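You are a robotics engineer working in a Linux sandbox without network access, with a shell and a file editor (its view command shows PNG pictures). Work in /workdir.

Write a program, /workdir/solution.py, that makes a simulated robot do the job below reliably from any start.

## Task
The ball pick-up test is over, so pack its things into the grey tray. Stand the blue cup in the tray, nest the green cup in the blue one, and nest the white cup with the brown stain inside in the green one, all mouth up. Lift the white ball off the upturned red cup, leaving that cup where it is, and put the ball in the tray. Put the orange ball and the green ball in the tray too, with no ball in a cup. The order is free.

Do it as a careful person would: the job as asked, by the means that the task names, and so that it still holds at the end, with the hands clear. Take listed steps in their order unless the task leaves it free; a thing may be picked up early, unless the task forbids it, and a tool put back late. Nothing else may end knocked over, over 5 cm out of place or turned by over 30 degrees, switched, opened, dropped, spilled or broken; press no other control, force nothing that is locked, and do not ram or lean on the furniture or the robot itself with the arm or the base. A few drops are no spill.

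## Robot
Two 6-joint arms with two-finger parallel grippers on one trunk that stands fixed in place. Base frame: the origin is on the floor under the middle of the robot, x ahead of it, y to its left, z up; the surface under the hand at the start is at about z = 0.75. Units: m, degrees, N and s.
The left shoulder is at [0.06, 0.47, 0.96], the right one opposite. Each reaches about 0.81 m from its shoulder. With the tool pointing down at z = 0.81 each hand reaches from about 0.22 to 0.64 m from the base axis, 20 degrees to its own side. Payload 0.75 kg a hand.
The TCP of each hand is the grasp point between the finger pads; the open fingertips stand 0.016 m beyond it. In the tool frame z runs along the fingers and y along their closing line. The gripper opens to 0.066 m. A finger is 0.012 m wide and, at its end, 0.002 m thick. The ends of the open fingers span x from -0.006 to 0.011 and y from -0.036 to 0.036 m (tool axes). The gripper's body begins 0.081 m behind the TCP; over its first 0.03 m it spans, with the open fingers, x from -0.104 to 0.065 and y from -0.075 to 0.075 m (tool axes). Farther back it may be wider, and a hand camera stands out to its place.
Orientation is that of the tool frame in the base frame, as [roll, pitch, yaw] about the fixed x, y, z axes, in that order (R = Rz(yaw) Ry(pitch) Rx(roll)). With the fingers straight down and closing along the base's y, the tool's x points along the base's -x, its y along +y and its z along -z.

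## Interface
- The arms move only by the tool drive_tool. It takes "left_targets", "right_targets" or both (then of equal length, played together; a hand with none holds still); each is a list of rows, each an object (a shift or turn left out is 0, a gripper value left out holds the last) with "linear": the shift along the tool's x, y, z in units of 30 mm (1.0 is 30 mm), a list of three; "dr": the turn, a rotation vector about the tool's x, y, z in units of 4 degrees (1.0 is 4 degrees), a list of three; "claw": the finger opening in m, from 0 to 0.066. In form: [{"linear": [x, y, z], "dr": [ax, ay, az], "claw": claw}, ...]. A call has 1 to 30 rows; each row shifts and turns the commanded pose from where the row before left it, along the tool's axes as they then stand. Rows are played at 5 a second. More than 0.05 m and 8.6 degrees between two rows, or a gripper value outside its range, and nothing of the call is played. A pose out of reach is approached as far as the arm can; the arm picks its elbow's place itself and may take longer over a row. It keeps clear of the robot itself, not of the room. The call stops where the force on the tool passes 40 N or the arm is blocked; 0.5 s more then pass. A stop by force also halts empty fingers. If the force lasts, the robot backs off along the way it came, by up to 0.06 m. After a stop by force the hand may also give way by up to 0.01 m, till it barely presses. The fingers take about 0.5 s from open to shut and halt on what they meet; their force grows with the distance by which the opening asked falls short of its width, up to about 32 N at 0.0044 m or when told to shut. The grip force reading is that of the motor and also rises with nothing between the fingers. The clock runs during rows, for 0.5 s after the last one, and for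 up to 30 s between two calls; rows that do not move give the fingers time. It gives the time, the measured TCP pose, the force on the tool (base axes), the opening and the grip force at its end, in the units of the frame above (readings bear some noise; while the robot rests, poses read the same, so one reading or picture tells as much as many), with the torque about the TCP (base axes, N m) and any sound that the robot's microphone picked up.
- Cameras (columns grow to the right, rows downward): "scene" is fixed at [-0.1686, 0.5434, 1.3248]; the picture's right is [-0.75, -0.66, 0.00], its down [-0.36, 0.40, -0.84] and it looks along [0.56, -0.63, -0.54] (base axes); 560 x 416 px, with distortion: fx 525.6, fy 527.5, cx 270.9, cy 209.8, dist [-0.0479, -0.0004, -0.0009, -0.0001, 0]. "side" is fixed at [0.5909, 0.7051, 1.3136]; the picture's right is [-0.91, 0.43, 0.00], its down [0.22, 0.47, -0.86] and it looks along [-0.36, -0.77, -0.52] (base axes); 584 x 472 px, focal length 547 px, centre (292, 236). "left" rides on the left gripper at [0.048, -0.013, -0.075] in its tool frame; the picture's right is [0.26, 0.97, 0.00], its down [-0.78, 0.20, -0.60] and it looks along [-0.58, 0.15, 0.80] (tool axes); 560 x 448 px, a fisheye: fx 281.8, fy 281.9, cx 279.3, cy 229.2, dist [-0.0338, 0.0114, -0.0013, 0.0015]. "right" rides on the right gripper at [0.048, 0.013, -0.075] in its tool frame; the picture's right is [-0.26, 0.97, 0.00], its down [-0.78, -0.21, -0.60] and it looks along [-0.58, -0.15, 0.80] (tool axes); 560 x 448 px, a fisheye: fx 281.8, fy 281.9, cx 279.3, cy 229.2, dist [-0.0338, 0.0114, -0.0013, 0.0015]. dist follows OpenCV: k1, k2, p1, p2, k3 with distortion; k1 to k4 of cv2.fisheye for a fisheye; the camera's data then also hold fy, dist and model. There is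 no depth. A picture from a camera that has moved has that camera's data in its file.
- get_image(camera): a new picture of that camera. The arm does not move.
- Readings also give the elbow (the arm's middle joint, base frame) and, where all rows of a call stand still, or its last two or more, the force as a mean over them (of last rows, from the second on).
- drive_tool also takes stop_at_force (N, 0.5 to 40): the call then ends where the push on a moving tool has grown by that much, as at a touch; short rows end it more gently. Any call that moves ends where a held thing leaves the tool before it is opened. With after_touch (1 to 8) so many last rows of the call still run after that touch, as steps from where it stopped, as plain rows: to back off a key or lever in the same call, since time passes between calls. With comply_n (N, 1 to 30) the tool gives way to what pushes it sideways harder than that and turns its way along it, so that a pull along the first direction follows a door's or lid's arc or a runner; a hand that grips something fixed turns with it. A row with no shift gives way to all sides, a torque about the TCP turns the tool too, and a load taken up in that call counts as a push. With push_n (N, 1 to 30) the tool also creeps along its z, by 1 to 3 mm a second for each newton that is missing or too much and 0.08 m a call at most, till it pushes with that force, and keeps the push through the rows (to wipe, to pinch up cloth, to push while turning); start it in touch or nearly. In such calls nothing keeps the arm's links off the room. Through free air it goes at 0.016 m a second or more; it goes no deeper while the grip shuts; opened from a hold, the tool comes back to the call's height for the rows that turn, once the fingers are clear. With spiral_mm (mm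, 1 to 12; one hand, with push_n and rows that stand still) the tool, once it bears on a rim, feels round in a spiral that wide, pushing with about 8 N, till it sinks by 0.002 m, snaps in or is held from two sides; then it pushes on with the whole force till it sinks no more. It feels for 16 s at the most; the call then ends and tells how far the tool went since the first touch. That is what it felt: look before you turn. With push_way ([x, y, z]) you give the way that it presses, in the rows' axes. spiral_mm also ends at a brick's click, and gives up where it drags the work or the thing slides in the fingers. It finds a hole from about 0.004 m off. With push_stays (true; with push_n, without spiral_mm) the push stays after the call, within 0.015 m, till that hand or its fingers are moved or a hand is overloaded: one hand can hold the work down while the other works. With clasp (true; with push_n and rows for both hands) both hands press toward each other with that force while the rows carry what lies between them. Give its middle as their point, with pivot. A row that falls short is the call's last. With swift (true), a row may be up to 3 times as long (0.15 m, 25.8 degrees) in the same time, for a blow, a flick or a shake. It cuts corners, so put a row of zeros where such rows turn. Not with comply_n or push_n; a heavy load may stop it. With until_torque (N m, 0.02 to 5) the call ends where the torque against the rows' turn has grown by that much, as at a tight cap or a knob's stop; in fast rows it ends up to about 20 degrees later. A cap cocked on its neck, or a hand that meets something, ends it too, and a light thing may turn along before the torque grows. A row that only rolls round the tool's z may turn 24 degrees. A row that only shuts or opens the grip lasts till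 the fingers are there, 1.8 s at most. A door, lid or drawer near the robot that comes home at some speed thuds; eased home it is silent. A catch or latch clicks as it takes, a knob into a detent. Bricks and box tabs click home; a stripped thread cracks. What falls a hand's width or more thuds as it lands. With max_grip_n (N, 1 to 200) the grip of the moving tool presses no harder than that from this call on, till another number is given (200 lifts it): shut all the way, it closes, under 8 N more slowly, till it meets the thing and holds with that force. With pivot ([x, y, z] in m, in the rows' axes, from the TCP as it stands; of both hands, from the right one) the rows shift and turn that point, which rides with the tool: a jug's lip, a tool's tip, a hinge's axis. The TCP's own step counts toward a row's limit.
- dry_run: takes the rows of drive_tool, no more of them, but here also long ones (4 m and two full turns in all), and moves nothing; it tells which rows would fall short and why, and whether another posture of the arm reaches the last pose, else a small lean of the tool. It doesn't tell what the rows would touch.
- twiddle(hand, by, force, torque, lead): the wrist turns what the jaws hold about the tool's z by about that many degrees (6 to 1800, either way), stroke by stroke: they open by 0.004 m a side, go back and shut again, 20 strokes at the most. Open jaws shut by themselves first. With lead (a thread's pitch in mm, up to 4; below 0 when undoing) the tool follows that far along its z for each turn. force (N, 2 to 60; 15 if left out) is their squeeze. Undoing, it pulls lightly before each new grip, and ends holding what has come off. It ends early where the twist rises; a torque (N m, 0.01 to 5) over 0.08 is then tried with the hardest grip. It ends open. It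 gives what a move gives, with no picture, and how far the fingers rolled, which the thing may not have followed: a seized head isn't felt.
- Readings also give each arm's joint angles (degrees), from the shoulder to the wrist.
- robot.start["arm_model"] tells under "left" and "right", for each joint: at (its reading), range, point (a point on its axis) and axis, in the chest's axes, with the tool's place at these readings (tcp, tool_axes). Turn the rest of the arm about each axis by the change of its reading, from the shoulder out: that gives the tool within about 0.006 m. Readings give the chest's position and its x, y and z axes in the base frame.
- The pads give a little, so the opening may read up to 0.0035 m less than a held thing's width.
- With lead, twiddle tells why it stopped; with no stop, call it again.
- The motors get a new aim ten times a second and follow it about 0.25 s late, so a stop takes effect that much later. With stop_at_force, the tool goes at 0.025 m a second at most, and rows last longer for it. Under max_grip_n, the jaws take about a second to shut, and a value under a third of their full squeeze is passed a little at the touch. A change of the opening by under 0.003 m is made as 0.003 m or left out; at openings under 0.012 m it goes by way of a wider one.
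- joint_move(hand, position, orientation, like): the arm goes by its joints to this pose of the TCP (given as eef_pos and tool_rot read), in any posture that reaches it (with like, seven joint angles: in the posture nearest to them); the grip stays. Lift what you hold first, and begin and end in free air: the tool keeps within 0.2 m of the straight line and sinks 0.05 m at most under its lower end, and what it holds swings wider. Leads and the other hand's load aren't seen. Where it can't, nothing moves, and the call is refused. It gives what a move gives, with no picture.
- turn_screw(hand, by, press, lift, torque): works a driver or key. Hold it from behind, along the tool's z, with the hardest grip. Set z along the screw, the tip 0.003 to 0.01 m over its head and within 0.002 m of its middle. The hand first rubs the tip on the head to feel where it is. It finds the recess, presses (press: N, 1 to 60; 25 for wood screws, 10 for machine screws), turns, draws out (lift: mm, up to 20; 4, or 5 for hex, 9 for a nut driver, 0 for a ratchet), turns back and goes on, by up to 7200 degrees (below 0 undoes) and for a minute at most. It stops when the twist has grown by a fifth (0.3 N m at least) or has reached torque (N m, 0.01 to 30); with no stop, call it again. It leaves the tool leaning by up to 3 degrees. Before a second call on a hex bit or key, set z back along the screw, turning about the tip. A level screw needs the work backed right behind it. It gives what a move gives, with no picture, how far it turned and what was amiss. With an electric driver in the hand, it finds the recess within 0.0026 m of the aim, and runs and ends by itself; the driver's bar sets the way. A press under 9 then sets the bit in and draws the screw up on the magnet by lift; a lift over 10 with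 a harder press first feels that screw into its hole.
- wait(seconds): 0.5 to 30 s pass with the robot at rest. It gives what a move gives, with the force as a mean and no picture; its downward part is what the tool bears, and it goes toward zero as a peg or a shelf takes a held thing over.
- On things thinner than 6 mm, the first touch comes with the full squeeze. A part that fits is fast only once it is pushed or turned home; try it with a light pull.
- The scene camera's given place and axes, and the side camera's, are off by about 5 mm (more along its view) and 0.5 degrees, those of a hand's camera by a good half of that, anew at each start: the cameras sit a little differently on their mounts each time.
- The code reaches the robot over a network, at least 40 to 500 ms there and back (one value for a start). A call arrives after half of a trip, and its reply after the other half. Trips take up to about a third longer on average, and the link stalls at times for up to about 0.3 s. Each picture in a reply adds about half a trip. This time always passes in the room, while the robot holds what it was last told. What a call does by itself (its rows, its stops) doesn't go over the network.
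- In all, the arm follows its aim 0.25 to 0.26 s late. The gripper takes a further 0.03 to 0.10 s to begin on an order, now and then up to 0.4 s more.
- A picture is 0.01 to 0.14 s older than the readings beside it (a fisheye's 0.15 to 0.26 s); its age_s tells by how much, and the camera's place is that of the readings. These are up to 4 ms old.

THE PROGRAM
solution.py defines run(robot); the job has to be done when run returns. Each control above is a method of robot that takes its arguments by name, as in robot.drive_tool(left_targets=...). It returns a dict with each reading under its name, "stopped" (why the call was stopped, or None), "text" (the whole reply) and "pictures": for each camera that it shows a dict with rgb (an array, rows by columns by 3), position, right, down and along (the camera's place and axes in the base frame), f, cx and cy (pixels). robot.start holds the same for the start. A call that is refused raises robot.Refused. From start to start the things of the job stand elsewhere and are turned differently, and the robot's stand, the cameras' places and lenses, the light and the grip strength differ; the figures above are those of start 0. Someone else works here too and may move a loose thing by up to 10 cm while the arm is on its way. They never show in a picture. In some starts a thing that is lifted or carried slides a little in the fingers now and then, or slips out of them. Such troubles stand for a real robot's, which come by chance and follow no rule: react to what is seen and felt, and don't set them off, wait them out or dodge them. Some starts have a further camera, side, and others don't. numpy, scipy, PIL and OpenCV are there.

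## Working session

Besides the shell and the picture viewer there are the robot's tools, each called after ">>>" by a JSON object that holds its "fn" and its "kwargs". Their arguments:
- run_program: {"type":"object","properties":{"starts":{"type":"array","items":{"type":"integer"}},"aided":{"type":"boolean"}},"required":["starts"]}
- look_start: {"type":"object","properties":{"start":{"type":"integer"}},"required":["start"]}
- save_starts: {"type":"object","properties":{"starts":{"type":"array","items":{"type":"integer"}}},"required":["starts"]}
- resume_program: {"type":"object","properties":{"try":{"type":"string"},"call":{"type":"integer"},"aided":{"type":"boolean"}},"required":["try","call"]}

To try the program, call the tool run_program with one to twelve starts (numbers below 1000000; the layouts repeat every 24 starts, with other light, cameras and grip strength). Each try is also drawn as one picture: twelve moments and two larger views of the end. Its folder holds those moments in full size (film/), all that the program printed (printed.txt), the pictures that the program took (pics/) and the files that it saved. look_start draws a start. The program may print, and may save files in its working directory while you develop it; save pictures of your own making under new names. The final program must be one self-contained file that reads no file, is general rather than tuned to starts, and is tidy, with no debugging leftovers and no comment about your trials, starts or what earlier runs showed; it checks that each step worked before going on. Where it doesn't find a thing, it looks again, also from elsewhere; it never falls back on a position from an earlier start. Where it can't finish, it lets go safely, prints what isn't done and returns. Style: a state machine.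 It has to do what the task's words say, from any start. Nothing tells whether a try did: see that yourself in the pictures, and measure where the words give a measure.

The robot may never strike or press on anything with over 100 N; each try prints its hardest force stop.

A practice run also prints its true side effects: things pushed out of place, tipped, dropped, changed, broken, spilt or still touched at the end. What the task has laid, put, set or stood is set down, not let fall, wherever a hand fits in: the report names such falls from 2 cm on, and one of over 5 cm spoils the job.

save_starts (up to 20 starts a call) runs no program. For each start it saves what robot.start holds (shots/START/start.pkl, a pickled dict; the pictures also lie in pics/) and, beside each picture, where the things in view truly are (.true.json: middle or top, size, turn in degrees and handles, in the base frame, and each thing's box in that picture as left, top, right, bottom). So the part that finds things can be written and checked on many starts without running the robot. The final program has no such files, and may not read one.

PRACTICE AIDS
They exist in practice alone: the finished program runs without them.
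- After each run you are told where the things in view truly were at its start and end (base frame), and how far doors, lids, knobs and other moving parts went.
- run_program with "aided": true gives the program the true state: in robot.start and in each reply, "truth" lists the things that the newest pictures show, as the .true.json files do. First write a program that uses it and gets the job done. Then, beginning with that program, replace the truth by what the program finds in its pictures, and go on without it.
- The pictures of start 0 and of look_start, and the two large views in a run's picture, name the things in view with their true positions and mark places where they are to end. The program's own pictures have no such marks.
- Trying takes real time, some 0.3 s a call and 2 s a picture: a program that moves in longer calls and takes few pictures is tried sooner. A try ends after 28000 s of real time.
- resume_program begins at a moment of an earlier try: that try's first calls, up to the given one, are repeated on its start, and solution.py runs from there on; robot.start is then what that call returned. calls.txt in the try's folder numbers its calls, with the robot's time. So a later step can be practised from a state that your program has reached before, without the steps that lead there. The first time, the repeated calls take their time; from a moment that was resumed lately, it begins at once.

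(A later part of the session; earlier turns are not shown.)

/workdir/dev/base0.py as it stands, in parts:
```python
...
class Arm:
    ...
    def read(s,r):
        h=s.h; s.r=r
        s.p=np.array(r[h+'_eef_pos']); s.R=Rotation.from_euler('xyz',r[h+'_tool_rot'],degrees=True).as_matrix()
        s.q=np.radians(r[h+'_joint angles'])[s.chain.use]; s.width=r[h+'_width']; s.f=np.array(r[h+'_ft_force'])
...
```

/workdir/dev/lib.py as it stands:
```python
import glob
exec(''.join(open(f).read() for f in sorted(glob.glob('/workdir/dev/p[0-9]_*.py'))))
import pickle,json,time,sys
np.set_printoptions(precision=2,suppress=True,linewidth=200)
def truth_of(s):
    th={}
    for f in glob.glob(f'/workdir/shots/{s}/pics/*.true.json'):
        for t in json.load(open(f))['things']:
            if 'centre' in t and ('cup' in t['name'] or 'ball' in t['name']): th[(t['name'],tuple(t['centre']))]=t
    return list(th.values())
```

```bash
cd /workdir && cat dev/p1_vision.py
```

```text
# ------------------------------------------------------------------ vision

class View:
    """A picture with its camera model.

    `tone` holds, per pixel, log brightness and the log ratios red/green and
    blue/green, all taken against the bare bench as this camera shows it.
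    """

    def __init__(self, picture, bench_tone=None):
        self.origin = np.array(picture["position"], float)
        axes = np.array([picture["right"], picture["down"], picture["along"]], float).T
        self.axes = Rotation.from_matrix(axes).as_matrix()
        self.focal = np.array([picture["f"], picture.get("fy", picture["f"])])
        self.centre = np.array([picture["cx"], picture["cy"]])
        self.fisheye = picture.get("model") == "fisheye"
        self.dist = np.zeros(5)
        dist = picture.get("dist", ())
        self.dist[:len(dist)] = dist
        rgb = np.asarray(picture["rgb"], np.float32)
        log = np.log(cv2.GaussianBlur(rgb, (0, 0), 0.7) + 8)
        self.tone = np.dstack([log.mean(2), log[..., 0] - log[..., 1], log[..., 2] - log[..., 1]])
        self.bench_tone = self.measure_bench() if bench_tone is None else bench_tone
        self.tone -= self.bench_tone

    def measure_bench(self):
        tones = self.plan(self.tone, TABLE_Z, (0.22, 0.46, -0.5, 0.5), 0.005).reshape(-1, 3)
        tones = tones[np.isfinite(tones[:, 0])]
        if len(tones) < 200:
            tones = self.tone.reshape(-1, 3)
        return np.median(tones[tones[:, 0] >= np.median(tones[:, 0])], 0)

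    def turn_about(self, pivot, turn):
        self.origin = pivot + turn @ (self.origin - pivot)
        self.axes = turn @ self.axes

    def hiding(self, *solids):
        """A copy of the view in which these convex point sets are blanked out."""
        mask = np.zeros(self.tone.shape[:2], np.uint8)
        for points in solids:
            pixels = np.clip(self.project(points.reshape(-1, 3)), -3000, 3000)
            cv2.fillConvexPoly(mask, cv2.convexHull(np.rint(pixels).astype(np.int32)), 1)
        view = copy.copy(self)
        view.tone = np.where(mask[..., None] > 0, np.float32(np.nan), self.tone)
        return view

    def project(self, points):
        c = (np.asarray(points) - self.origin) @ self.axes
        k = self.dist
        if self.fisheye:
            r = np.maximum(np.hypot(c[..., 0], c[..., 1]), 1e-9)
            t = np.minimum(np.arctan2(r, c[..., 2]), 1.6)
            t2 = t * t
            t = t * (1 + t2 * (k[0] + t2 * (k[1] + t2 * (k[2] + t2 * k[3]))))
            xy = c[..., :2] * (t / r)[..., None]
        else:
            z = np.maximum(c[..., 2], 1e-3)
            x, y = c[..., 0] / z, c[..., 1] / z
            r2 = np.minimum(x * x + y * y, 1.0)
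            g = 1 + r2 * (k[0] + r2 * (k[1] + r2 * k[4]))
            xy = np.stack([x * g + 2 * k[2] * x * y + k[3] * (r2 + 2 * x * x),
                           y * g + 2 * k[3] * x * y + k[2] * (r2 + 2 * y * y)], -1)
        return xy * self.focal + self.centre

    def slide_to(self, point, z):
        """The point at height z that is seen in the same place."""
        ray = point - self.origin
        return self.origin + ray * (z - self.origin[2]) / ray[2]

    def pixels_per_m(self, point):
        return self.focal[0] / norm(point - self.origin)

    def sample(self, image, pixels):
        """Values of the image at these pixels; NaN where nothing is seen."""
        shape = pixels.shape[:-1]
        count = int(np.prod(shape))
        grid = np.zeros((count // 1024 + 1) * 2048, np.float32)
        grid[:2 * count] = np.clip(pixels, -9, 9999).ravel()
        values = cv2.remap(image, grid.reshape(-1, 1024, 2), None, cv2.INTER_LINEAR,
                           borderValue=(np.nan,) * 3)
        values = values.reshape((-1,) + image.shape[2:])[:count].reshape(shape + image.shape[2:])
        if self.fisheye:
            values[norm(pixels - self.centre) > 1.03 * self.focal[0]] = np.nan
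        return values

    def tones_at(self, points):
        return self.sample(self.tone, self.project(points))

    def plan(self, image, z, box, step):
        """The image laid out on the level plane at height z, indexed [x, y]."""
        return self.sample(image, self.project(level_grid(z, box, step)))


def level_grid(z, box, step):
    x, y = np.meshgrid(np.arange(box[0], box[1], step), np.arange(box[2], box[3], step),
                       indexing="ij")
    return np.dstack([x, y, np.full_like(x, z)])


def peaks(scores, points, least, apart, most):
    """The best-scoring points that lie well apart, best first."""
    keep = scores >= least
    scores, points = scores[keep], points[keep]
    found = []
    while len(scores) and len(found) < most:
        best = points[np.argmax(scores)]
        found.append(best)
        keep = flat_distance(points, best) > apart
        scores, points = scores[keep], points[keep]
    return found


def is_colour(tone, colour):
    light, red, blue = tone[..., 0], tone[..., 1], tone[..., 2]
    if colour == "orange ball":
        return (red > 0.2) & (red < 0.75) & (blue < -0.42)
    if colour == "green ball":
        return (red < -0.17) & (blue < -0.3) & (blue < 1.25 * red)
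    if colour == "white ball":
        return (abs(red) < 0.09) & (blue > -0.2) & (blue - red < 0.03) & (light > -0.9)
    if colour == "blue cup":
        return (blue > 0.22) & (red < -0.08)
    if colour == "green cup":
        return (red < -0.25) & (blue < -0.12) & (blue > 1.1 * red)
    if colour == "white cup":
        return (abs(red) < 0.1) & (abs(blue) < 0.12) & (light > -1.2)
    if colour == "red cup":
        return (red > 0.7) & (blue > -0.35)
    if colour == "stain":
        return (red - blue > 0.25) & (red > 0.1) & (light < -0.7)
    raise ValueError(colour)


def channels(tone):
    """Red, green and blue, as shares of the bench's, from a tone."""
    green = tone[..., 0] - (tone[..., 1] + tone[..., 2]) / 3
    return np.exp(np.stack([green + tone[..., 1], green, green + tone[..., 2]], -1))


def fit_outline(view, outline, guess, spread, respond, spans):
    """Fit the parameters of a closed outline to the edges in a picture.

    outline(parameters) gives its points in space. respond(at) gives the edge
    strength (1 for a clear edge), where at(shift) samples the tones across the
    outline. Returns the parameters, and the share of the outline's points in
    the picture, and of all its points, that lie on an edge.
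    """
    guess, spread = np.array(guess, float), np.array(spread, float)
    x = guess.copy()
    for span in spans:
        pixels = view.project(outline(x))
        tangent = unit(np.roll(pixels, -1, 0) - np.roll(pixels, 1, 0))
        normal = np.c_[tangent[:, 1], -tangent[:, 0]]
        normal *= np.sign(np.sum(normal * (pixels - pixels.mean(0))))
        steps = np.arange(-span, span + 0.01, 0.25)

        def at(shift):
            return view.sample(view.tone, pixels[:, None] + (steps + shift)[:, None] * normal[:, None])

        response = respond(at)
        seen = np.isfinite(response).all(1)
        response = np.nan_to_num(response)
        best = np.argmax(response * (1 - 0.25 * (steps / span) ** 2), 1)
        strength = response[np.arange(len(best)), best] * seen * (abs(steps[best]) < span - 0.1)
        edges = pixels + steps[best, None] * normal
        weight = np.clip(strength, 0, 1) ** 2

        def misfit(parameters):
            return np.sum((edges - view.project(outline(parameters))) * normal, 1)

        for scale in (0.6 * span, 0.3 * span, 0.2 * span):
            error = misfit(x)
            slope = np.stack([(error - misfit(x + d)) * 100 for d in np.diag(spread / 100)], 1)
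            w = 2 * weight / (1 + (error / max(scale, 0.5)) ** 2) ** 2
            x += spread * np.linalg.solve(slope.T * w @ slope + np.eye(len(x)),
                                          slope.T * w @ error - (x - guess) / spread)
    hits = np.sum((abs(misfit(x)) < max(1.0, 0.4 * span)) & (strength > 0.5))
    return x, hits / max(seen.sum(), 1), hits / len(seen)


class Sighting:
    """Where a fit put a thing, and how much of its outline was found."""

    def __init__(self, centre, support, cover, axis=UP, yaw=0.0):
        self.centre, self.support, self.cover = centre, support, cover
        self.axis, self.yaw = axis, yaw


def fit_rim(view, centre, axis=UP, height_spread=0.01, tilt_spread=0.08):
    half = max(RIM_TUBE * view.pixels_per_m(centre), 0.9)
    # Close by, the rim's inner edge is sharp only on the side towards the camera.
    towards = unit(ring(centre, axis, RIM_R, 72) - centre) @ unit(np.cross(np.cross(axis, view.origin - centre), axis))
    inner_share = (0.5 + 0.35 * np.clip(half - 2, 0, 1) * np.clip(2 * towards - 0.5, -1, 0.4))[:, None]

    def outline(x):
        return ring(x[:3], rot([x[3], x[4], 0]) @ axis, RIM_R, 72)

    def respond(at):
        gap = min(1.0, half)
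        inner = at(gap - half)[..., 0] - at(-gap - half)[..., 0]
        outer = at(half - gap)[..., 0] - at(half + gap)[..., 0]
        inner, outer = (np.sign(step) * np.log1p(abs(step) / 0.05) for step in (inner, outer))
        return inner_share * inner + (1 - inner_share) * outer

    x, support, cover = fit_outline(
        view, outline, np.r_[centre, 0, 0], [0.01, 0.01, height_spread, tilt_spread, tilt_spread],
        respond, [half + 2, 0.5 * half + 1.5, 2])
    return Sighting(x[:3], support, cover, rot([x[3], x[4], 0]) @ axis)


def rim_scores(view, z, box):
    """For each point of a level grid: how much of a bright rim lies round it."""
    step, margin = 0.001, 30
    wide = np.array(box) + np.array([-1, 1, -1, 1]) * margin * step
    light = view.plan(np.ascontiguousarray(view.tone[..., 0]), z, wide, step)
    light = cv2.GaussianBlur(light, (3, 3), 0.6)
    rows, cols = light.shape[0] - 2 * margin, light.shape[1] - 2 * margin
    total, seen = np.zeros((2, rows, cols), np.float32)
    spokes = circle(40)[:, :2]
    for spoke in spokes:
        inner, on, outer = (light[i:i + rows, j:j + cols] for i, j in
                            np.rint(margin + np.outer(RIM_R / step + np.array([-3.5, 0, 3.5]), spoke)).astype(int))
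        ridge = np.clip((on - np.maximum(inner, outer)) / 0.06 + 0.1, -0.2, 1)
        known = np.isfinite(ridge)
        total += np.where(known, ridge, 0)
        seen += known
    return total / np.maximum(seen, len(spokes) / 2), level_grid(z, wide, step)[margin:-margin, margin:-margin]


def find_rims(view, heights, box, most=6, least=0.3, **spreads):
    """Level cup rims at about one of these heights, best first."""
    maps = [rim_scores(view, z, box) for z in heights]
    scores = np.concatenate([m[0].ravel() for m in maps])
    points = np.concatenate([m[1].reshape(-1, 3) for m in maps])
    return [fit_rim(view, point, **spreads) for point in peaks(scores, points, least, 0.02, most)]


def cup_colours(view, rim):
    """Shares of each colour on the visible outer wall, and of stain inside."""
    depths = np.linspace(0.008, 0.04, 9)
    radii = np.interp(depths, [0, CUP_H], [RIM_R - 0.001, CUP_FOOT_R])
    middles = rim.centre - depths[:, None] * rim.axis
    wall = ring(middles, np.tile(rim.axis, (len(depths), 1)), radii, 36)
    floor = ring(np.tile(rim.centre - 0.04 * rim.axis, (3, 1)), np.tile(rim.axis, (3, 1)),
                 np.array([0.004, 0.008, 0.011]), 12)

    def off_axis_at_rim(points):
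        ray = view.origin - points
        reach = ((rim.centre - points) @ rim.axis) / (ray @ rim.axis)
        return norm(points + reach[..., None] * ray - rim.centre)

    facing = np.sum(unit(wall - middles[:, None]) * unit(view.origin - wall), -1) > 0.25
    shares = {}
    beyond_rim = off_axis_at_rim(wall) > CUP_R + 2.5 / view.pixels_per_m(rim.centre)
    for points, names in ((wall[facing & beyond_rim], CUPS),
                          (floor[off_axis_at_rim(floor) < RIM_R - 0.003], ("stain",))):
        tones = view.tones_at(points)
        tones = tones[np.isfinite(tones[:, 0])]
        if len(tones) >= 5:
            shares.update({name: is_colour(tones, name).mean() for name in names})
    return shares


def ball_outline(view, centre, n, scale=1.0):
    ray = centre - view.origin
    sine = np.minimum(BALL_R / norm(ray), 0.9)
    return ring(centre - ray * (sine ** 2)[..., None], unit(ray),
                scale * BALL_R * np.sqrt(1 - sine ** 2), n)


def tone_step(inner, outer, name):
    """How clearly two tones differ, as at the edge of this ball (1 is clear)."""
    step = inner - outer
    if name == "white ball":
        return norm(step * [1, 2, 2]) / 0.08
    return norm(step * [0.25, 1, 1]) / 0.15


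def fit_ball(view, name, centre, height_spread=0.01):
    size = BALL_R * view.pixels_per_m(centre)
    inset = max(2.0, 0.05 * size)

    def respond(at):
        inner, outer = channels(at(-1)), channels(at(1))
        own = channels(at(-inset - 1))
        step = (inner - outer) / np.mean(own, -1, keepdims=True)
        if name != "white ball":
            step -= 0.7 * np.mean(step, -1, keepdims=True)
        return np.log1p(norm(step) / 0.08) * np.where(is_colour(at(-inset - 1), name), 1, 0.3)

    x, support, cover = fit_outline(
        view, lambda x: ball_outline(view, x, 60), centre, [0.01, 0.01, height_spread],
        respond, [0.15 * size + 2, 0.06 * size + 1.5, 2])
    return Sighting(x, support, cover)


def find_balls(view, name, heights, box, most=3, least=0.3, **spreads):
    """Balls of this colour with their middle at about one of these heights, best first."""
    points = np.concatenate([level_grid(z, box, 0.003).reshape(-1, 3) for z in heights])
    for scale in (0.1, 0.55):
        inside = is_colour(view.tones_at(ball_outline(view, points, 6, scale)), name)
        points = points[inside.mean(1) > 0.45]
    if not len(points):
        return []
    core, inner, outer = (view.tones_at(ball_outline(view, points, 20, s)) for s in (0.5, 0.84, 1.16))
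    contrast = np.nan_to_num(np.clip(tone_step(inner, outer, name) / 1.5, 0, 1))
    even = np.nan_to_num(np.clip(1.5 - norm(core - inner) / 0.4, 0, 1))
    scores = np.sum(contrast * even * is_colour(inner, name) * is_colour(core, name), 1)
    scores /= np.maximum(np.isfinite(inner + outer)[..., 0].sum(1), 12)
    return [fit_ball(view, name, point, **spreads) for point in peaks(scores, points, least, 0.025, most)]


def tray_edge(n=80):
    """Points round the tray's outer wall in its own frame, with their normals."""
    straight = TRAY_HALF - TRAY_CORNER
    arcs = [np.r_[straight * corner, 0] + TRAY_CORNER * circle(24)[np.arange(6 * i, 6 * i + 7) % 24]
            for i, corner in enumerate([(1, 1), (-1, 1), (-1, -1), (1, -1)])]
    path = np.vstack(arcs + [arcs[0][:1]])
    length = np.r_[0, np.cumsum(norm(np.diff(path, axis=0)))]
    marks = np.linspace(0, length[-1], n, endpoint=False)
    points = np.stack([np.interp(marks, length, path[:, i]) for i in range(3)], 1)
    return points, unit(np.cross(np.roll(points, -1, 0) - np.roll(points, 1, 0), UP))


TRAY_EDGE, TRAY_NORMALS = tray_edge()


def tray_tint(tone):
    return tone[..., 2] - tone[..., 1]


def fit_tray(view, centre, yaw, height_spread=0.005, tilt_spread=0.03):
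    """Fit the tray's silhouette; its centre is the middle of its underside."""
    turn = rot(yaw * UP)
    facing = np.sum(TRAY_NORMALS @ turn.T * (view.origin - centre - TRAY_EDGE @ turn.T), 1) > 0
    shape = TRAY_EDGE + np.where(facing, 0.001, TRAY_H)[:, None] * UP
    scale = view.pixels_per_m(centre)
    gap = max(2.0, 0.0015 * scale)

    def outline(x):
        return x[:3] + shape @ (rot([x[4], x[5], 0]) @ rot(x[3] * UP)).T

    def respond(at):
        inner, outer = (tray_tint(at(side * gap) + at(side * gap * 2)) / 2 for side in (-1, 1))
        step = cv2.blur(inner - outer, (5, 1))
        return step / 0.06 * ((inner < 0.3) & (outer > -0.12))

    x, support, cover = fit_outline(
        view, outline, np.r_[centre, yaw, 0, 0], [0.02, 0.02, height_spread, 0.2, tilt_spread, tilt_spread],
        respond, [0.012 * scale + 1, 0.006 * scale + 1, 0.002 * scale + 2.5, 0.001 * scale + 3])
    return Sighting(x[:3], support, cover, rot([x[4], x[5], 0]) @ UP, x[3])


def find_tray(view, box, yaws, **spreads):
    """The tray: a patch of its size that is bluer than the bench round it."""
    step, margin = 0.003, 38
    wide = np.array(box) + np.array([-1, 1, -1, 1]) * margin * step
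    z = TABLE_Z + TRAY_H / 2
    tone = view.plan(view.tone, z, wide, step)
    tint = tray_tint(tone)
    usable = (tone[..., 0] > -0.9) & (tint > -0.1) & (tint < 0.2)
    vote = np.where(usable, np.clip((tint - 0.05) / 0.03, -1, 1), 0).astype(np.float32)
    offsets = level_grid(0, np.array([-margin, margin + 0.5, -margin, margin + 0.5]) * step, step)
    best = (0.0, None, None)
    for yaw in yaws:
        outside = np.max(abs(offsets @ rot(yaw * UP))[..., :2] - TRAY_HALF, -1)
        inner, band = outside < 0, (outside > 0.006) & (outside < 0.022)
        template = (inner / inner.sum() - band / band.sum()).astype(np.float32)
        scores = cv2.matchTemplate(vote, template, cv2.TM_CCORR) / 2
        i, j = np.unravel_index(np.argmax(scores), scores.shape)
        if scores[i, j] > best[0]:
            best = scores[i, j], np.array([box[0] + i * step, box[2] + j * step, TABLE_Z]), yaw
    return fit_tray(view, best[1], best[2], **spreads) if best[0] > 0.3 else None


def find_red_cup(view):
    """Where the upturned red cup stands, or None."""
    points = level_grid(TABLE_Z, BENCH, 0.003).reshape(-1, 3)
    heights = np.array([0.01, 0.02, 0.03])
    wall = ring(heights[:, None] * UP, np.tile(UP, (3, 1)),
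                np.interp(heights, [0, CUP_H], [RIM_R - 0.002, CUP_FOOT_R]), 12).reshape(-1, 3)
    points = points[is_colour(view.tones_at(points[:, None] + wall[12:24:3]), "red cup").any(1)]
    if not len(points):
        return None
    facing = unit(wall * [1, 1, 0]) @ unit(view.origin - points).T > -0.1
    red = is_colour(view.tones_at(points[:, None] + wall), "red cup") & facing.T
    around = is_colour(view.tones_at(points[:, None] + 0.034 * circle(12)), "red cup")
    scores = red.sum(1) / facing.sum(0) - around.mean(1)
    if scores.max() < 0.6:
        return None
    best = points[np.argmax(scores)]
    return points[(scores > scores.max() - 0.08) & (flat_distance(points, best) < 0.015)].mean(0)


def bare_bench(view):
    """On a 5 mm grid over the bench: where this picture shows the bare top."""
    tone = view.plan(view.tone, TABLE_Z, BENCH, 0.005)
    return (abs(tone[..., 0]) < 0.4) & (abs(tone[..., 1]) < 0.06) & (abs(tray_tint(tone)) < 0.05)


def fingertip_edges(width):
    """Points on the fingertips' outlines in the tool frame, and their edges' directions."""
    along = np.linspace(0.15, 0.85, 8)[:, None]
    points, directions = [], []
    for side in (-1, 1):
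        pad, back = side * width / 2, side * (width / 2 + 0.0023)
        corners = np.array([[0.0116, back + side * 0.0063, 0.0], [0.0082, back, 0.016],
                            [0.0082, pad, 0.016], [-0.0015, pad, 0.016], [-0.0053, pad, -0.004]])
        for a, b in corners[[[0, 1], [2, 3], [3, 4]]]:
            points.append(a + along * (b - a))
            directions.append(np.tile(-side * unit(b - a), (8, 1)))
    return np.vstack(points), np.vstack(directions)


def fit_fingertips(view, tcp, axes, width):
    """By how much (tool axes) the fingertips seem shifted, and the share of their edges found."""
    points, directions = fingertip_edges(width)
    light = np.exp(view.tone[..., 0])

    def pixels(shift):
        return view.project(tcp + (points + shift) @ axes.T)

    tangent = unit(pixels(0.001 * directions) - pixels(0))
    normal = np.c_[tangent[:, 1], -tangent[:, 0]]

    def contrast(places, normals, gap):
        outside, inside = (view.sample(light, places + side * gap * normals) for side in (1, -1))
        return np.nan_to_num(outside - inside) * (view.sample(light, places - 3 * normals) < 0.45)

    steps = np.arange(-0.012, 0.0121, 0.001)
    shifts = np.stack(np.meshgrid(steps, steps, steps[::2]), -1).reshape(-1, 3)
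    scores = np.clip(contrast(pixels(shifts[:, None]), normal, 3), 0, 0.15).mean(1)
    shift = shifts[np.argmax(scores - 0.5 * norm(shifts))]
    for span in (4, 2):
        offsets = np.arange(-span, span + 0.01, 0.25)
        places = pixels(shift)[:, None] + offsets[:, None] * normal[:, None]
        response = contrast(places, normal[:, None], 1)
        edges = places[np.arange(len(places)), np.argmax(response, 1)]
        found = response.max(1) > 0.04
        for _ in range(3):
            error = np.sum((edges - pixels(shift)) * normal, 1)
            slope = np.stack([np.sum((pixels(shift + d) - pixels(shift)) * normal, 1)
                              for d in 0.001 * np.eye(3)], 1)
            w = found / (1 + error ** 2)
            shift = shift + 0.001 * np.linalg.solve(slope.T * w @ slope + 0.1 * np.eye(3), slope.T * w @ error)
    return shift, np.mean(found & (abs(error) < 1))
```

```bash
cd /workdir && cat dev/base0.py && cat dev/t_fixed.py && cat dev/t_hand.py
```

```text
import numpy as np, pickle, time, cv2
from scipy.spatial.transform import Rotation
def rot(v): return Rotation.from_rotvec(v).as_matrix()
def rotvec(R): return Rotation.from_matrix(R).as_rotvec()
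def unit(v): return v/np.linalg.norm(v,axis=-1,keepdims=True)
DOWN=np.diag([-1.,1,-1])
def tool_rot(yaw=0,lean=0):
    return rot([0,0,np.radians(yaw)])@rot([0,-np.radians(lean),0])@DOWN
class Chain:
    def __init__(s,m,chest):
        s.use=[i for i,a in enumerate(m['axis']) if np.linalg.norm(a)>0.5]
        s.at=np.radians(m['at'])[s.use]; s.range=np.radians(m['range'])[s.use]
        s.point=np.array(m['point'])[s.use]+chest; s.axis=unit(np.array(m['axis'])[s.use])
        s.tcp=np.array(m['tcp'])+chest; s.R=Rotation.from_matrix(np.array(m['tool_axes']).T).as_matrix()
    def fk(s,q):
        R=np.eye(3);t=np.zeros(3);ax=[];pt=[]
        for a,c,d in zip(s.axis,s.point,q-s.at):
            ax.append(R@a);pt.append(R@c+t)
            Q=rot(a*d); t=t+R@(c-Q@c); R=R@Q
        p=R@s.tcp+t
        ax=np.array(ax)
        return p,R@s.R,np.vstack([np.cross(ax,p-np.array(pt)).T,ax.T])
    def ik(s,p,R,q):
        for _ in range(40):
            p0,R0,J=s.fk(q); e=np.r_[p-p0,rotvec(R@R0.T)]
            if np.abs(e).max()<1e-5: return q
            dq=np.linalg.solve(J.T@J+1e-5*np.eye(6),J.T@e); q=q+dq*min(1,0.3/np.abs(dq).max())
        return None
class Arm:
    def __init__(s,robot,h):
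        s.robot=robot;s.h=h;s.chain=Chain(robot.start['arm_model'][h],np.array(robot.start['chest position']))
        s.read(robot.start); s.cp,s.cR=s.p.copy(),s.R.copy(); s.log=[]
    def read(s,r):
        h=s.h; s.r=r
        s.p=np.array(r[h+'_eef_pos']); s.R=Rotation.from_euler('xyz',r[h+'_tool_rot'],degrees=True).as_matrix()
        s.q=np.radians(r[h+'_joint angles'])[s.chain.use]; s.width=r[h+'_width']; s.f=np.array(r[h+'_ft_force'])
    def lag(s):
        return np.degrees(np.linalg.solve(s.chain.fk(s.q)[2],np.r_[s.cp-s.p,rotvec(s.cR@s.R.T)]))
    def drive(s,p,R,step=0.03,claw=None,rest=1,**kw):
        rv=rotvec(s.cR.T@R); d=p-s.cp
        n=int(max(1,np.ceil(np.linalg.norm(d)/step),np.ceil(np.degrees(np.linalg.norm(rv))/7)))
        rows=[];Q=s.cR
        for i in range(n):
            rows.append({'linear':list(Q.T@d/n/0.03),'dr':list(np.degrees(rv)/n/4)}); Q=Q@rot(rv/n)
        if claw is not None: rows[0]['claw']=claw
        rows+=[{'linear':[0,0,0]}]*rest
        q0=s.q
        r=s.robot.drive_tool(**{s.h+'_targets':rows},**kw)
        s.cp,s.cR=np.array(p,float),R; s.read(r)
        if r['stopped']: print('STOPPED',r['stopped']); s.cp,s.cR=s.p.copy(),s.R.copy()
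        print(s.h,'t',r['time'],'p',s.p,'err',np.round((s.p-p)*1000,1),'dq',np.round(np.degrees(s.q-q0),1),'lag',np.round(s.lag(),2),'f',s.f,'w',s.width,r[s.h+'_finger_force'])
        return r
    def goto(s,p,R,n=2,tol=0.0012,**kw):
        p=np.array(p,float)
        if not hasattr(s,'lags'): s.lags=np.radians([[-.1,-.8,-.3,-.2,-.2,-.2],[.1,.4,.3,.2,.2,.2]])
        for i in range(n+1):
            if i and np.linalg.norm(p-s.p)<tol: break
            q=s.chain.ik(p,R,s.q)
            if q is None: print('NO IK',p); return False
            J=s.chain.fk(q)[2]
            way=np.linalg.solve(J,np.r_[p-s.p,rotvec(R@s.R.T)])
            go=np.abs(way)>np.radians(0.08)
            lag=np.where(go,s.lags[(way>0)*1,np.arange(6)],np.radians(s.lag()))
            d=J@lag
            print('  >',i,np.round((s.p-p)*1000,1),end=' ')
            s.drive(p+d[:3],rot(d[3:])@R,**kw)
            new=np.clip(np.radians(s.lag()),-0.06,0.06)
            for j in np.flatnonzero(go): s.lags[int(way[j]>0),j]=new[j]
        print('  = ',np.round((s.p-p)*1000,1),np.round(np.degrees(rotvec(R@s.R.T)),1))
        return True
exec(open('dev/lib.py').read())
E={k:[] for k in ('cup','falsecup','ball','falseball','tray','white')}
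t0=time.time()
for s in range(40):
    d=pickle.load(open(f'shots/{s}/start.pkl','rb')); T=truth_of(s)
    cups=np.array([t['centre'] for t in T if 'cup' in t['name'] and t['tilt']<90]); balls=np.array([t['centre'] for t in T if 'tennis' in t['name']]); tray=[t for t in T if 'tray' in t['name']][0]
    for c in ('scene','side'):
        v=View(d['pictures'][c]); n=0; names=[]
        for r in find_rims(v,[TABLE_Z+RIM_H],BENCH,height_spread=1e-4,tilt_spread=1e-3):
            e=flat_distance(cups,r.centre).min(); col=cup_colours(v,r)
            if e<0.03: E['cup'].append([e*1000,r.support,r.cover,max(col.values(),default=0)]); n+=1; names.append(max(('blue cup','green cup','white cup'),key=lambda k:col.get(k,0)))
            else: E['falsecup'].append([e*1000,r.support,r.cover,max(col.values(),default=0)])
        if n<3 or len(set(names))<3: print(s,c,'cups',n,names)
        for name,z in (('orange ball',.77),('green ball',.77),('white ball',.816)):
            f=find_balls(v,name,[z],BENCH,height_spread=1e-4); ok=False
            for i,r in enumerate(f):
                e=flat_distance(balls[abs(balls[:,2]-z)<.01],r.centre).min()
                if e<.03: E['ball' if z<.8 else 'white'].append([e*1000,r.support,r.cover,i]); ok=True
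                else:
                    E['falseball'].append([e*1000,r.support,r.cover,z>.8])
                    if r.support>.7 and z<.8: print(s,c,'false',name,r.centre,r.support)
            if not ok: print(s,c,'miss',name)
        r=find_tray(v,BENCH,np.radians(np.arange(0,180,6)),height_spread=1e-4,tilt_spread=1e-3)
        if r is None: print(s,c,'no tray')
        else: E['tray'].append([flat_distance(r.centre,tray['centre'])*1000,r.support,r.cover,abs((np.degrees(r.yaw)-tray['yaw']+90)%180-90)])
print(time.time()-t0)
for k,v in E.items():
    print(k,len(v))
    if v: print(np.percentile(np.array(v,float),[0,5,50,95,100],axis=0).T)
exec(open('dev/lib.py').read())
from scipy.optimize import least_squares
for s in (5,21,15):
    D=pickle.load(open(f'runs/005_start{s}/data.pkl','rb')); st=pickle.load(open(f'shots/{s}/start.pkl','rb'))
    ref={h:View(st['pictures'][h]).bench_tone for h in ('left','right')}
    T=truth_of(s); tray=[t for t in T if 'tray' in t['name']][0]
    print('start',s)
    grp=[]
    for d in D[2:]:
        v=View(d['pic'],ref[d['h']]); o=d['o'].copy(); t0=time.time()
        if d['tag'].startswith('cup'):
            o[2]=TABLE_Z+RIM_H; f=find_rims(v,o[2]+np.array([-.006,0,.006]),box_about(o,.035),most=1)
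        elif d['tag'].startswith('tray'):
            o[2]=TABLE_Z; f=[find_tray(v,box_about(o,.04),np.radians(tray['yaw']+np.arange(-9,10,3)),height_spread=.01,tilt_spread=.08)]
        else:
            f=[r for n in (['white ball'] if o[2]>.8 else ['orange ball','green ball']) for r in find_balls(v,n,o[2]+np.array([-.008,0,.008]),box_about(o,.035),most=1)]
        if not f or f[0] is None: print('  ',d['tag'],'MISS'); continue
        r=f[0]
        print('  %-10s %-5s'%(d['tag'],d['h']),'err',np.round((r.centre-o)*1000,1),'sup %.2f %.2f'%(r.support,r.cover),'tilt',np.round(np.degrees(np.cross(r.axis,UP))[:2],1),'yaw %.1f'%((np.degrees(r.yaw)-tray['yaw']) if 'tray' in d['tag'] else 0),'%.2fs'%(time.time()-t0))
```

View /workdir/start0/pics/000_scene.png

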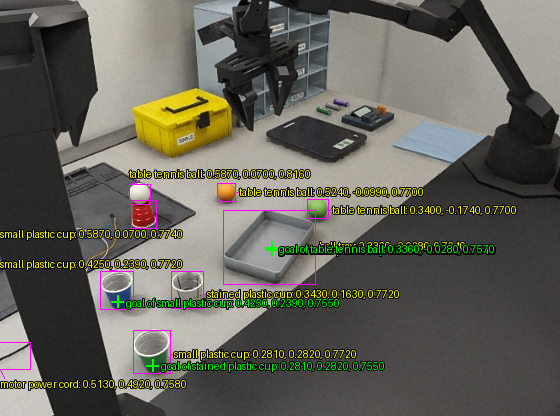

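View /workdir/start0/pics/000_side.png

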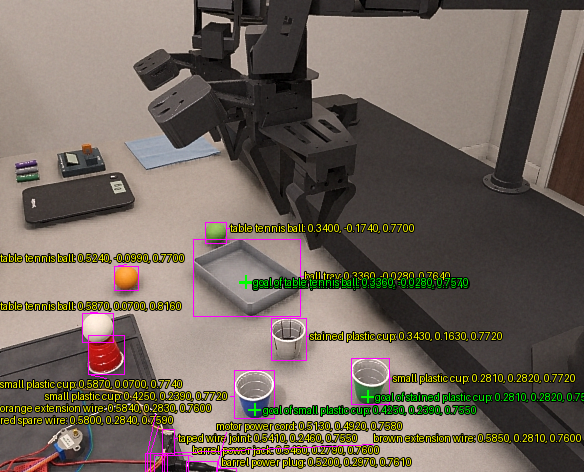

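```bash
cd /workdir && cat dev/lay.py; python3 - <<'E'
exec(open('dev/lib.py').read())
for s in range(24):
    T=truth_of(s)
    out=[]
    for t in T:
        n=t['name']
        c=t['centre']
        k='T' if 'tray' in n else 'W' if 'stained' in n else ('R' if t['tilt']>90 else 'c') if 'cup' in n else 'b'
        out.append((k,'%s(%.2f,%.2f%s)'%(k,c[0],c[1],',%d'%t['yaw'] if k=='T' else '')) if not (k=='b' and c[2]>.8) else ('',''))
    print(s,' '.join(o[1] for o in sorted(out)))
d=pickle.load(open('shots/0/start.pkl','rb'))
print(d.keys())
print(d['arm_model'])
E
```

```text
import json,pickle,glob,numpy as np
for s in range(40):
    th={}
    L=[]
    for f in glob.glob(f'shots/{s}/pics/*.true.json'):
        for t in json.load(open(f))['things']:
            if 'centre' in t and ('cup' in t['name'] or 'ball' in t['name']):
                k=(t['name'],tuple(t['centre']))
                th[k]=t
    d=pickle.load(open(f'shots/{s}/start.pkl','rb'))
    print(s,list(d['pictures']),d['left_eef_pos'],d['right_eef_pos'],d['chest position'], d['pictures']['scene']['position'])
    for k,t in sorted(th.items()):
        print('    ',t['name'],t['centre'],t['size'],t['yaw'],t['tilt'],t['foot_top_z'])
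0  R(0.59,0.07) T(0.34,-0.03,106) W(0.34,0.16) b(0.34,-0.17) b(0.52,-0.10) c(0.28,0.28) c(0.42,0.24)
1  T(0.29,-0.07,85) W(0.28,0.07) b(0.30,-0.28) b(0.48,-0.20) c(0.34,0.29) c(0.36,0.21)
2  R(0.59,0.07) T(0.46,0.05,-90) W(0.32,0.14) b(0.39,-0.23) b(0.42,-0.12) c(0.30,0.25) c(0.37,0.45)
3  T(0.37,-0.09,82) W(0.20,0.26) b(0.41,-0.23) b(0.52,-0.20) c(0.34,0.14) c(0.43,0.21)
4  R(0.59,-0.03) T(0.34,-0.10,-17) W(0.23,0.03) b(0.33,-0.35) b(0.49,-0.13) c(0.34,0.17) c(0.41,0.32)
5  T(0.38,0.04,-73) W(0.22,0.01) b(0.37,-0.34) b(0.43,-0.32) c(0.27,0.20) c(0.36,0.28)
6  R(0.54,-0.03) T(0.36,-0.04,84) W(0.24,0.21) b(0.32,-0.41) b(0.36,-0.25) c(0.32,0.12) c(0.36,0.36)
7  R(0.59,0.07) T(0.37,-0.03,97) W(0.24,0.11) b(0.39,-0.23) b(0.49,-0.27) c(0.25,0.25) c(0.41,0.20)
8  T(0.31,-0.05,-170) W(0.20,0.13) b(0.43,-0.37) b(0.65,-0.25) c(0.29,0.35) c(0.36,0.21)
9  T(0.37,-0.16,-52) W(0.34,0.00) b(0.37,-0.33) b(0.56,-0.32) c(0.25,0.15) c(0.34,0.12)
10  R(0.54,0.02) T(0.26,-0.07,-81) W(0.34,0.17) b(0.35,-0.24) b(0.56,-0.27) c(0.25,0.32) c(0.34,0.30)
11  R(0.59,0.07) T(0.37,0.00,-32) W(0.27,0.26) b(0.36,-0.33) b(0.51,-0.16) c(0.37,0.23) c(0.42,0.39)
12  T(0.42,-0.14,-15) W(0.24,-0.01) b(0.39,-0.33) b(0.57,-0.32) c(0.38,0.03) c(0.41,0.19)
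13  R(0.54,0.07) T(0.31,0.03,156) W(0.23,0.17) b(0.28,-0.15) b(0.34,-0.12) c(0.33,0.45) c(0.35,0.21)
14  R(0.59,0.07) T(0.39,-0.01,74) W(0.26,0.10) b(0.40,-0.31) b(0.56,-0.16) c(0.25,0.38) c(0.41,0.19)
15  T(0.41,-0.12,-80) W(0.24,0.05) b(0.29,-0.31) b(0.64,-0.31) c(0.35,0.26) c(0.41,0.09)
16  R(0.54,0.07) T(0.39,0.02,-90) W(0.25,0.21) b(0.32,-0.12) b(0.41,-0.10) c(0.28,0.38) c(0.33,0.15)
17  R(0.64,0.12) T(0.45,0.11,65) W(0.24,0.22) b(0.42,-0.22) b(0.64,-0.20) c(0.35,0.29) c(0.39,0.37)
18  R(0.64,-0.08) T(0.48,-0.16,-106) W(0.24,-0.04) b(0.40,-0.47) b(0.61,-0.27) c(0.39,0.28) c(0.45,0.01)
19  R(0.59,-0.03) T(0.36,-0.11,-52) W(0.28,0.09) b(0.33,-0.34) b(0.68,-0.22) c(0.25,0.28) c(0.40,0.05)
20  R(0.59,0.07) T(0.34,-0.06,-152) W(0.27,0.12) b(0.39,-0.27) b(0.49,-0.01) c(0.36,0.25) c(0.36,0.38)
21  T(0.40,0.07,-81) W(0.28,0.10) b(0.29,-0.21) b(0.36,-0.12) c(0.32,0.37) c(0.38,0.23)
22  R(0.54,-0.03) T(0.28,-0.14,-99) W(0.24,0.15) b(0.36,-0.36) b(0.59,-0.19) c(0.22,0.29) c(0.34,0.05)
23  T(0.34,-0.23,-172) W(0.20,-0.02) b(0.35,-0.34) b(0.63,-0.31) c(0.29,0.21) c(0.31,-0.04)
dict_keys(['stopped', 'text', 'time', 'left_eef_pos', 'left_tool_rot', 'left_ft_force', 'left_torque', 'left_width', 'left_finger_force', 'left_joint angles', 'left_elbow', 'right_eef_pos', 'right_tool_rot', 'right_ft_force', 'right_torque', 'right_width', 'right_finger_force', 'right_joint angles', 'right_elbow', 'chest position', 'chest axes', 'pictures', 'arm_model'])
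{'left': {'at': [25.48, 4.08, 0.0, 83.87, 0.1, 92.76, 25.41], 'range': [[-175.0, 175.0], [-104.0, 70.0], [0.0, 0.0], [2.0, 178.0], [-175.0, 175.0], [-105.0, 126.0], [-175.0, 175.0]], 'point': [[0.06, 0.47, -0.048], [0.06, 0.47, 0.0], [0.06, 0.47, 0.0], [0.1329, 0.4353, 0.295], [0.3133, 0.3493, 0.3021], [0.4035, 0.3063, 0.3057], [0.4023, 0.3067, 0.201]], 'axis': [[0.0, 0.0, -1.0], [0.4303, 0.9027, 0.0], [0.0, 0.0, 0.0], [0.4303, 0.9027, 0.0], [-0.9021, 0.43, -0.0357], [0.4303, 0.9027, -0.0018], [0.0121, -0.0038, 0.9999]], 'slides': [False, False, False, False, False, False, False], 'tcp': [0.4012, 0.307, 0.106], 'tool_axes': [[-0.9999, 0.0006, 0.0113], [0.0007, 1.0, 0.0038], [-0.0113, 0.0038, -0.9999]]}, 'right': {'at': [56.4, 40.36, 0.0, 37.54, 0.05, 102.98, 56.29], 'range': [[-175.0, 175.0], [-104.0, 70.0], [0.0, 0.0], [2.0, 178.0], [-175.0, 175.0], [-105.0, 126.0], [-175.0, 175.0]], 'point': [[0.06, -0.47, -0.0481], [0.06, -0.47, 0.0], [0.06, -0.47, 0.0], [0.1926, -0.2704, 0.19], [0.3008, -0.1075, 0.232], [0.3549, -0.0261, 0.2529], [0.354, -0.0274, 0.1482]], 'axis': [[0.0, 0.0, 1.0], [-0.8329, 0.5534, 0.0], [0.0, 0.0, 0.0], [-0.8329, 0.5534, 0.0], [0.5411, 0.8144, 0.2096], [-0.833, 0.5532, 0.0009], [-0.0092, -0.0123, -0.9999]], 'slides': [False, False, False, False, False, False, False], 'tcp': [0.3532, -0.0285, 0.0532], 'tool_axes': [[-1.0, -0.0012, 0.0085], [-0.0013, 0.9999, -0.0123], [-0.0084, -0.0123, -0.9999]]}}
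```

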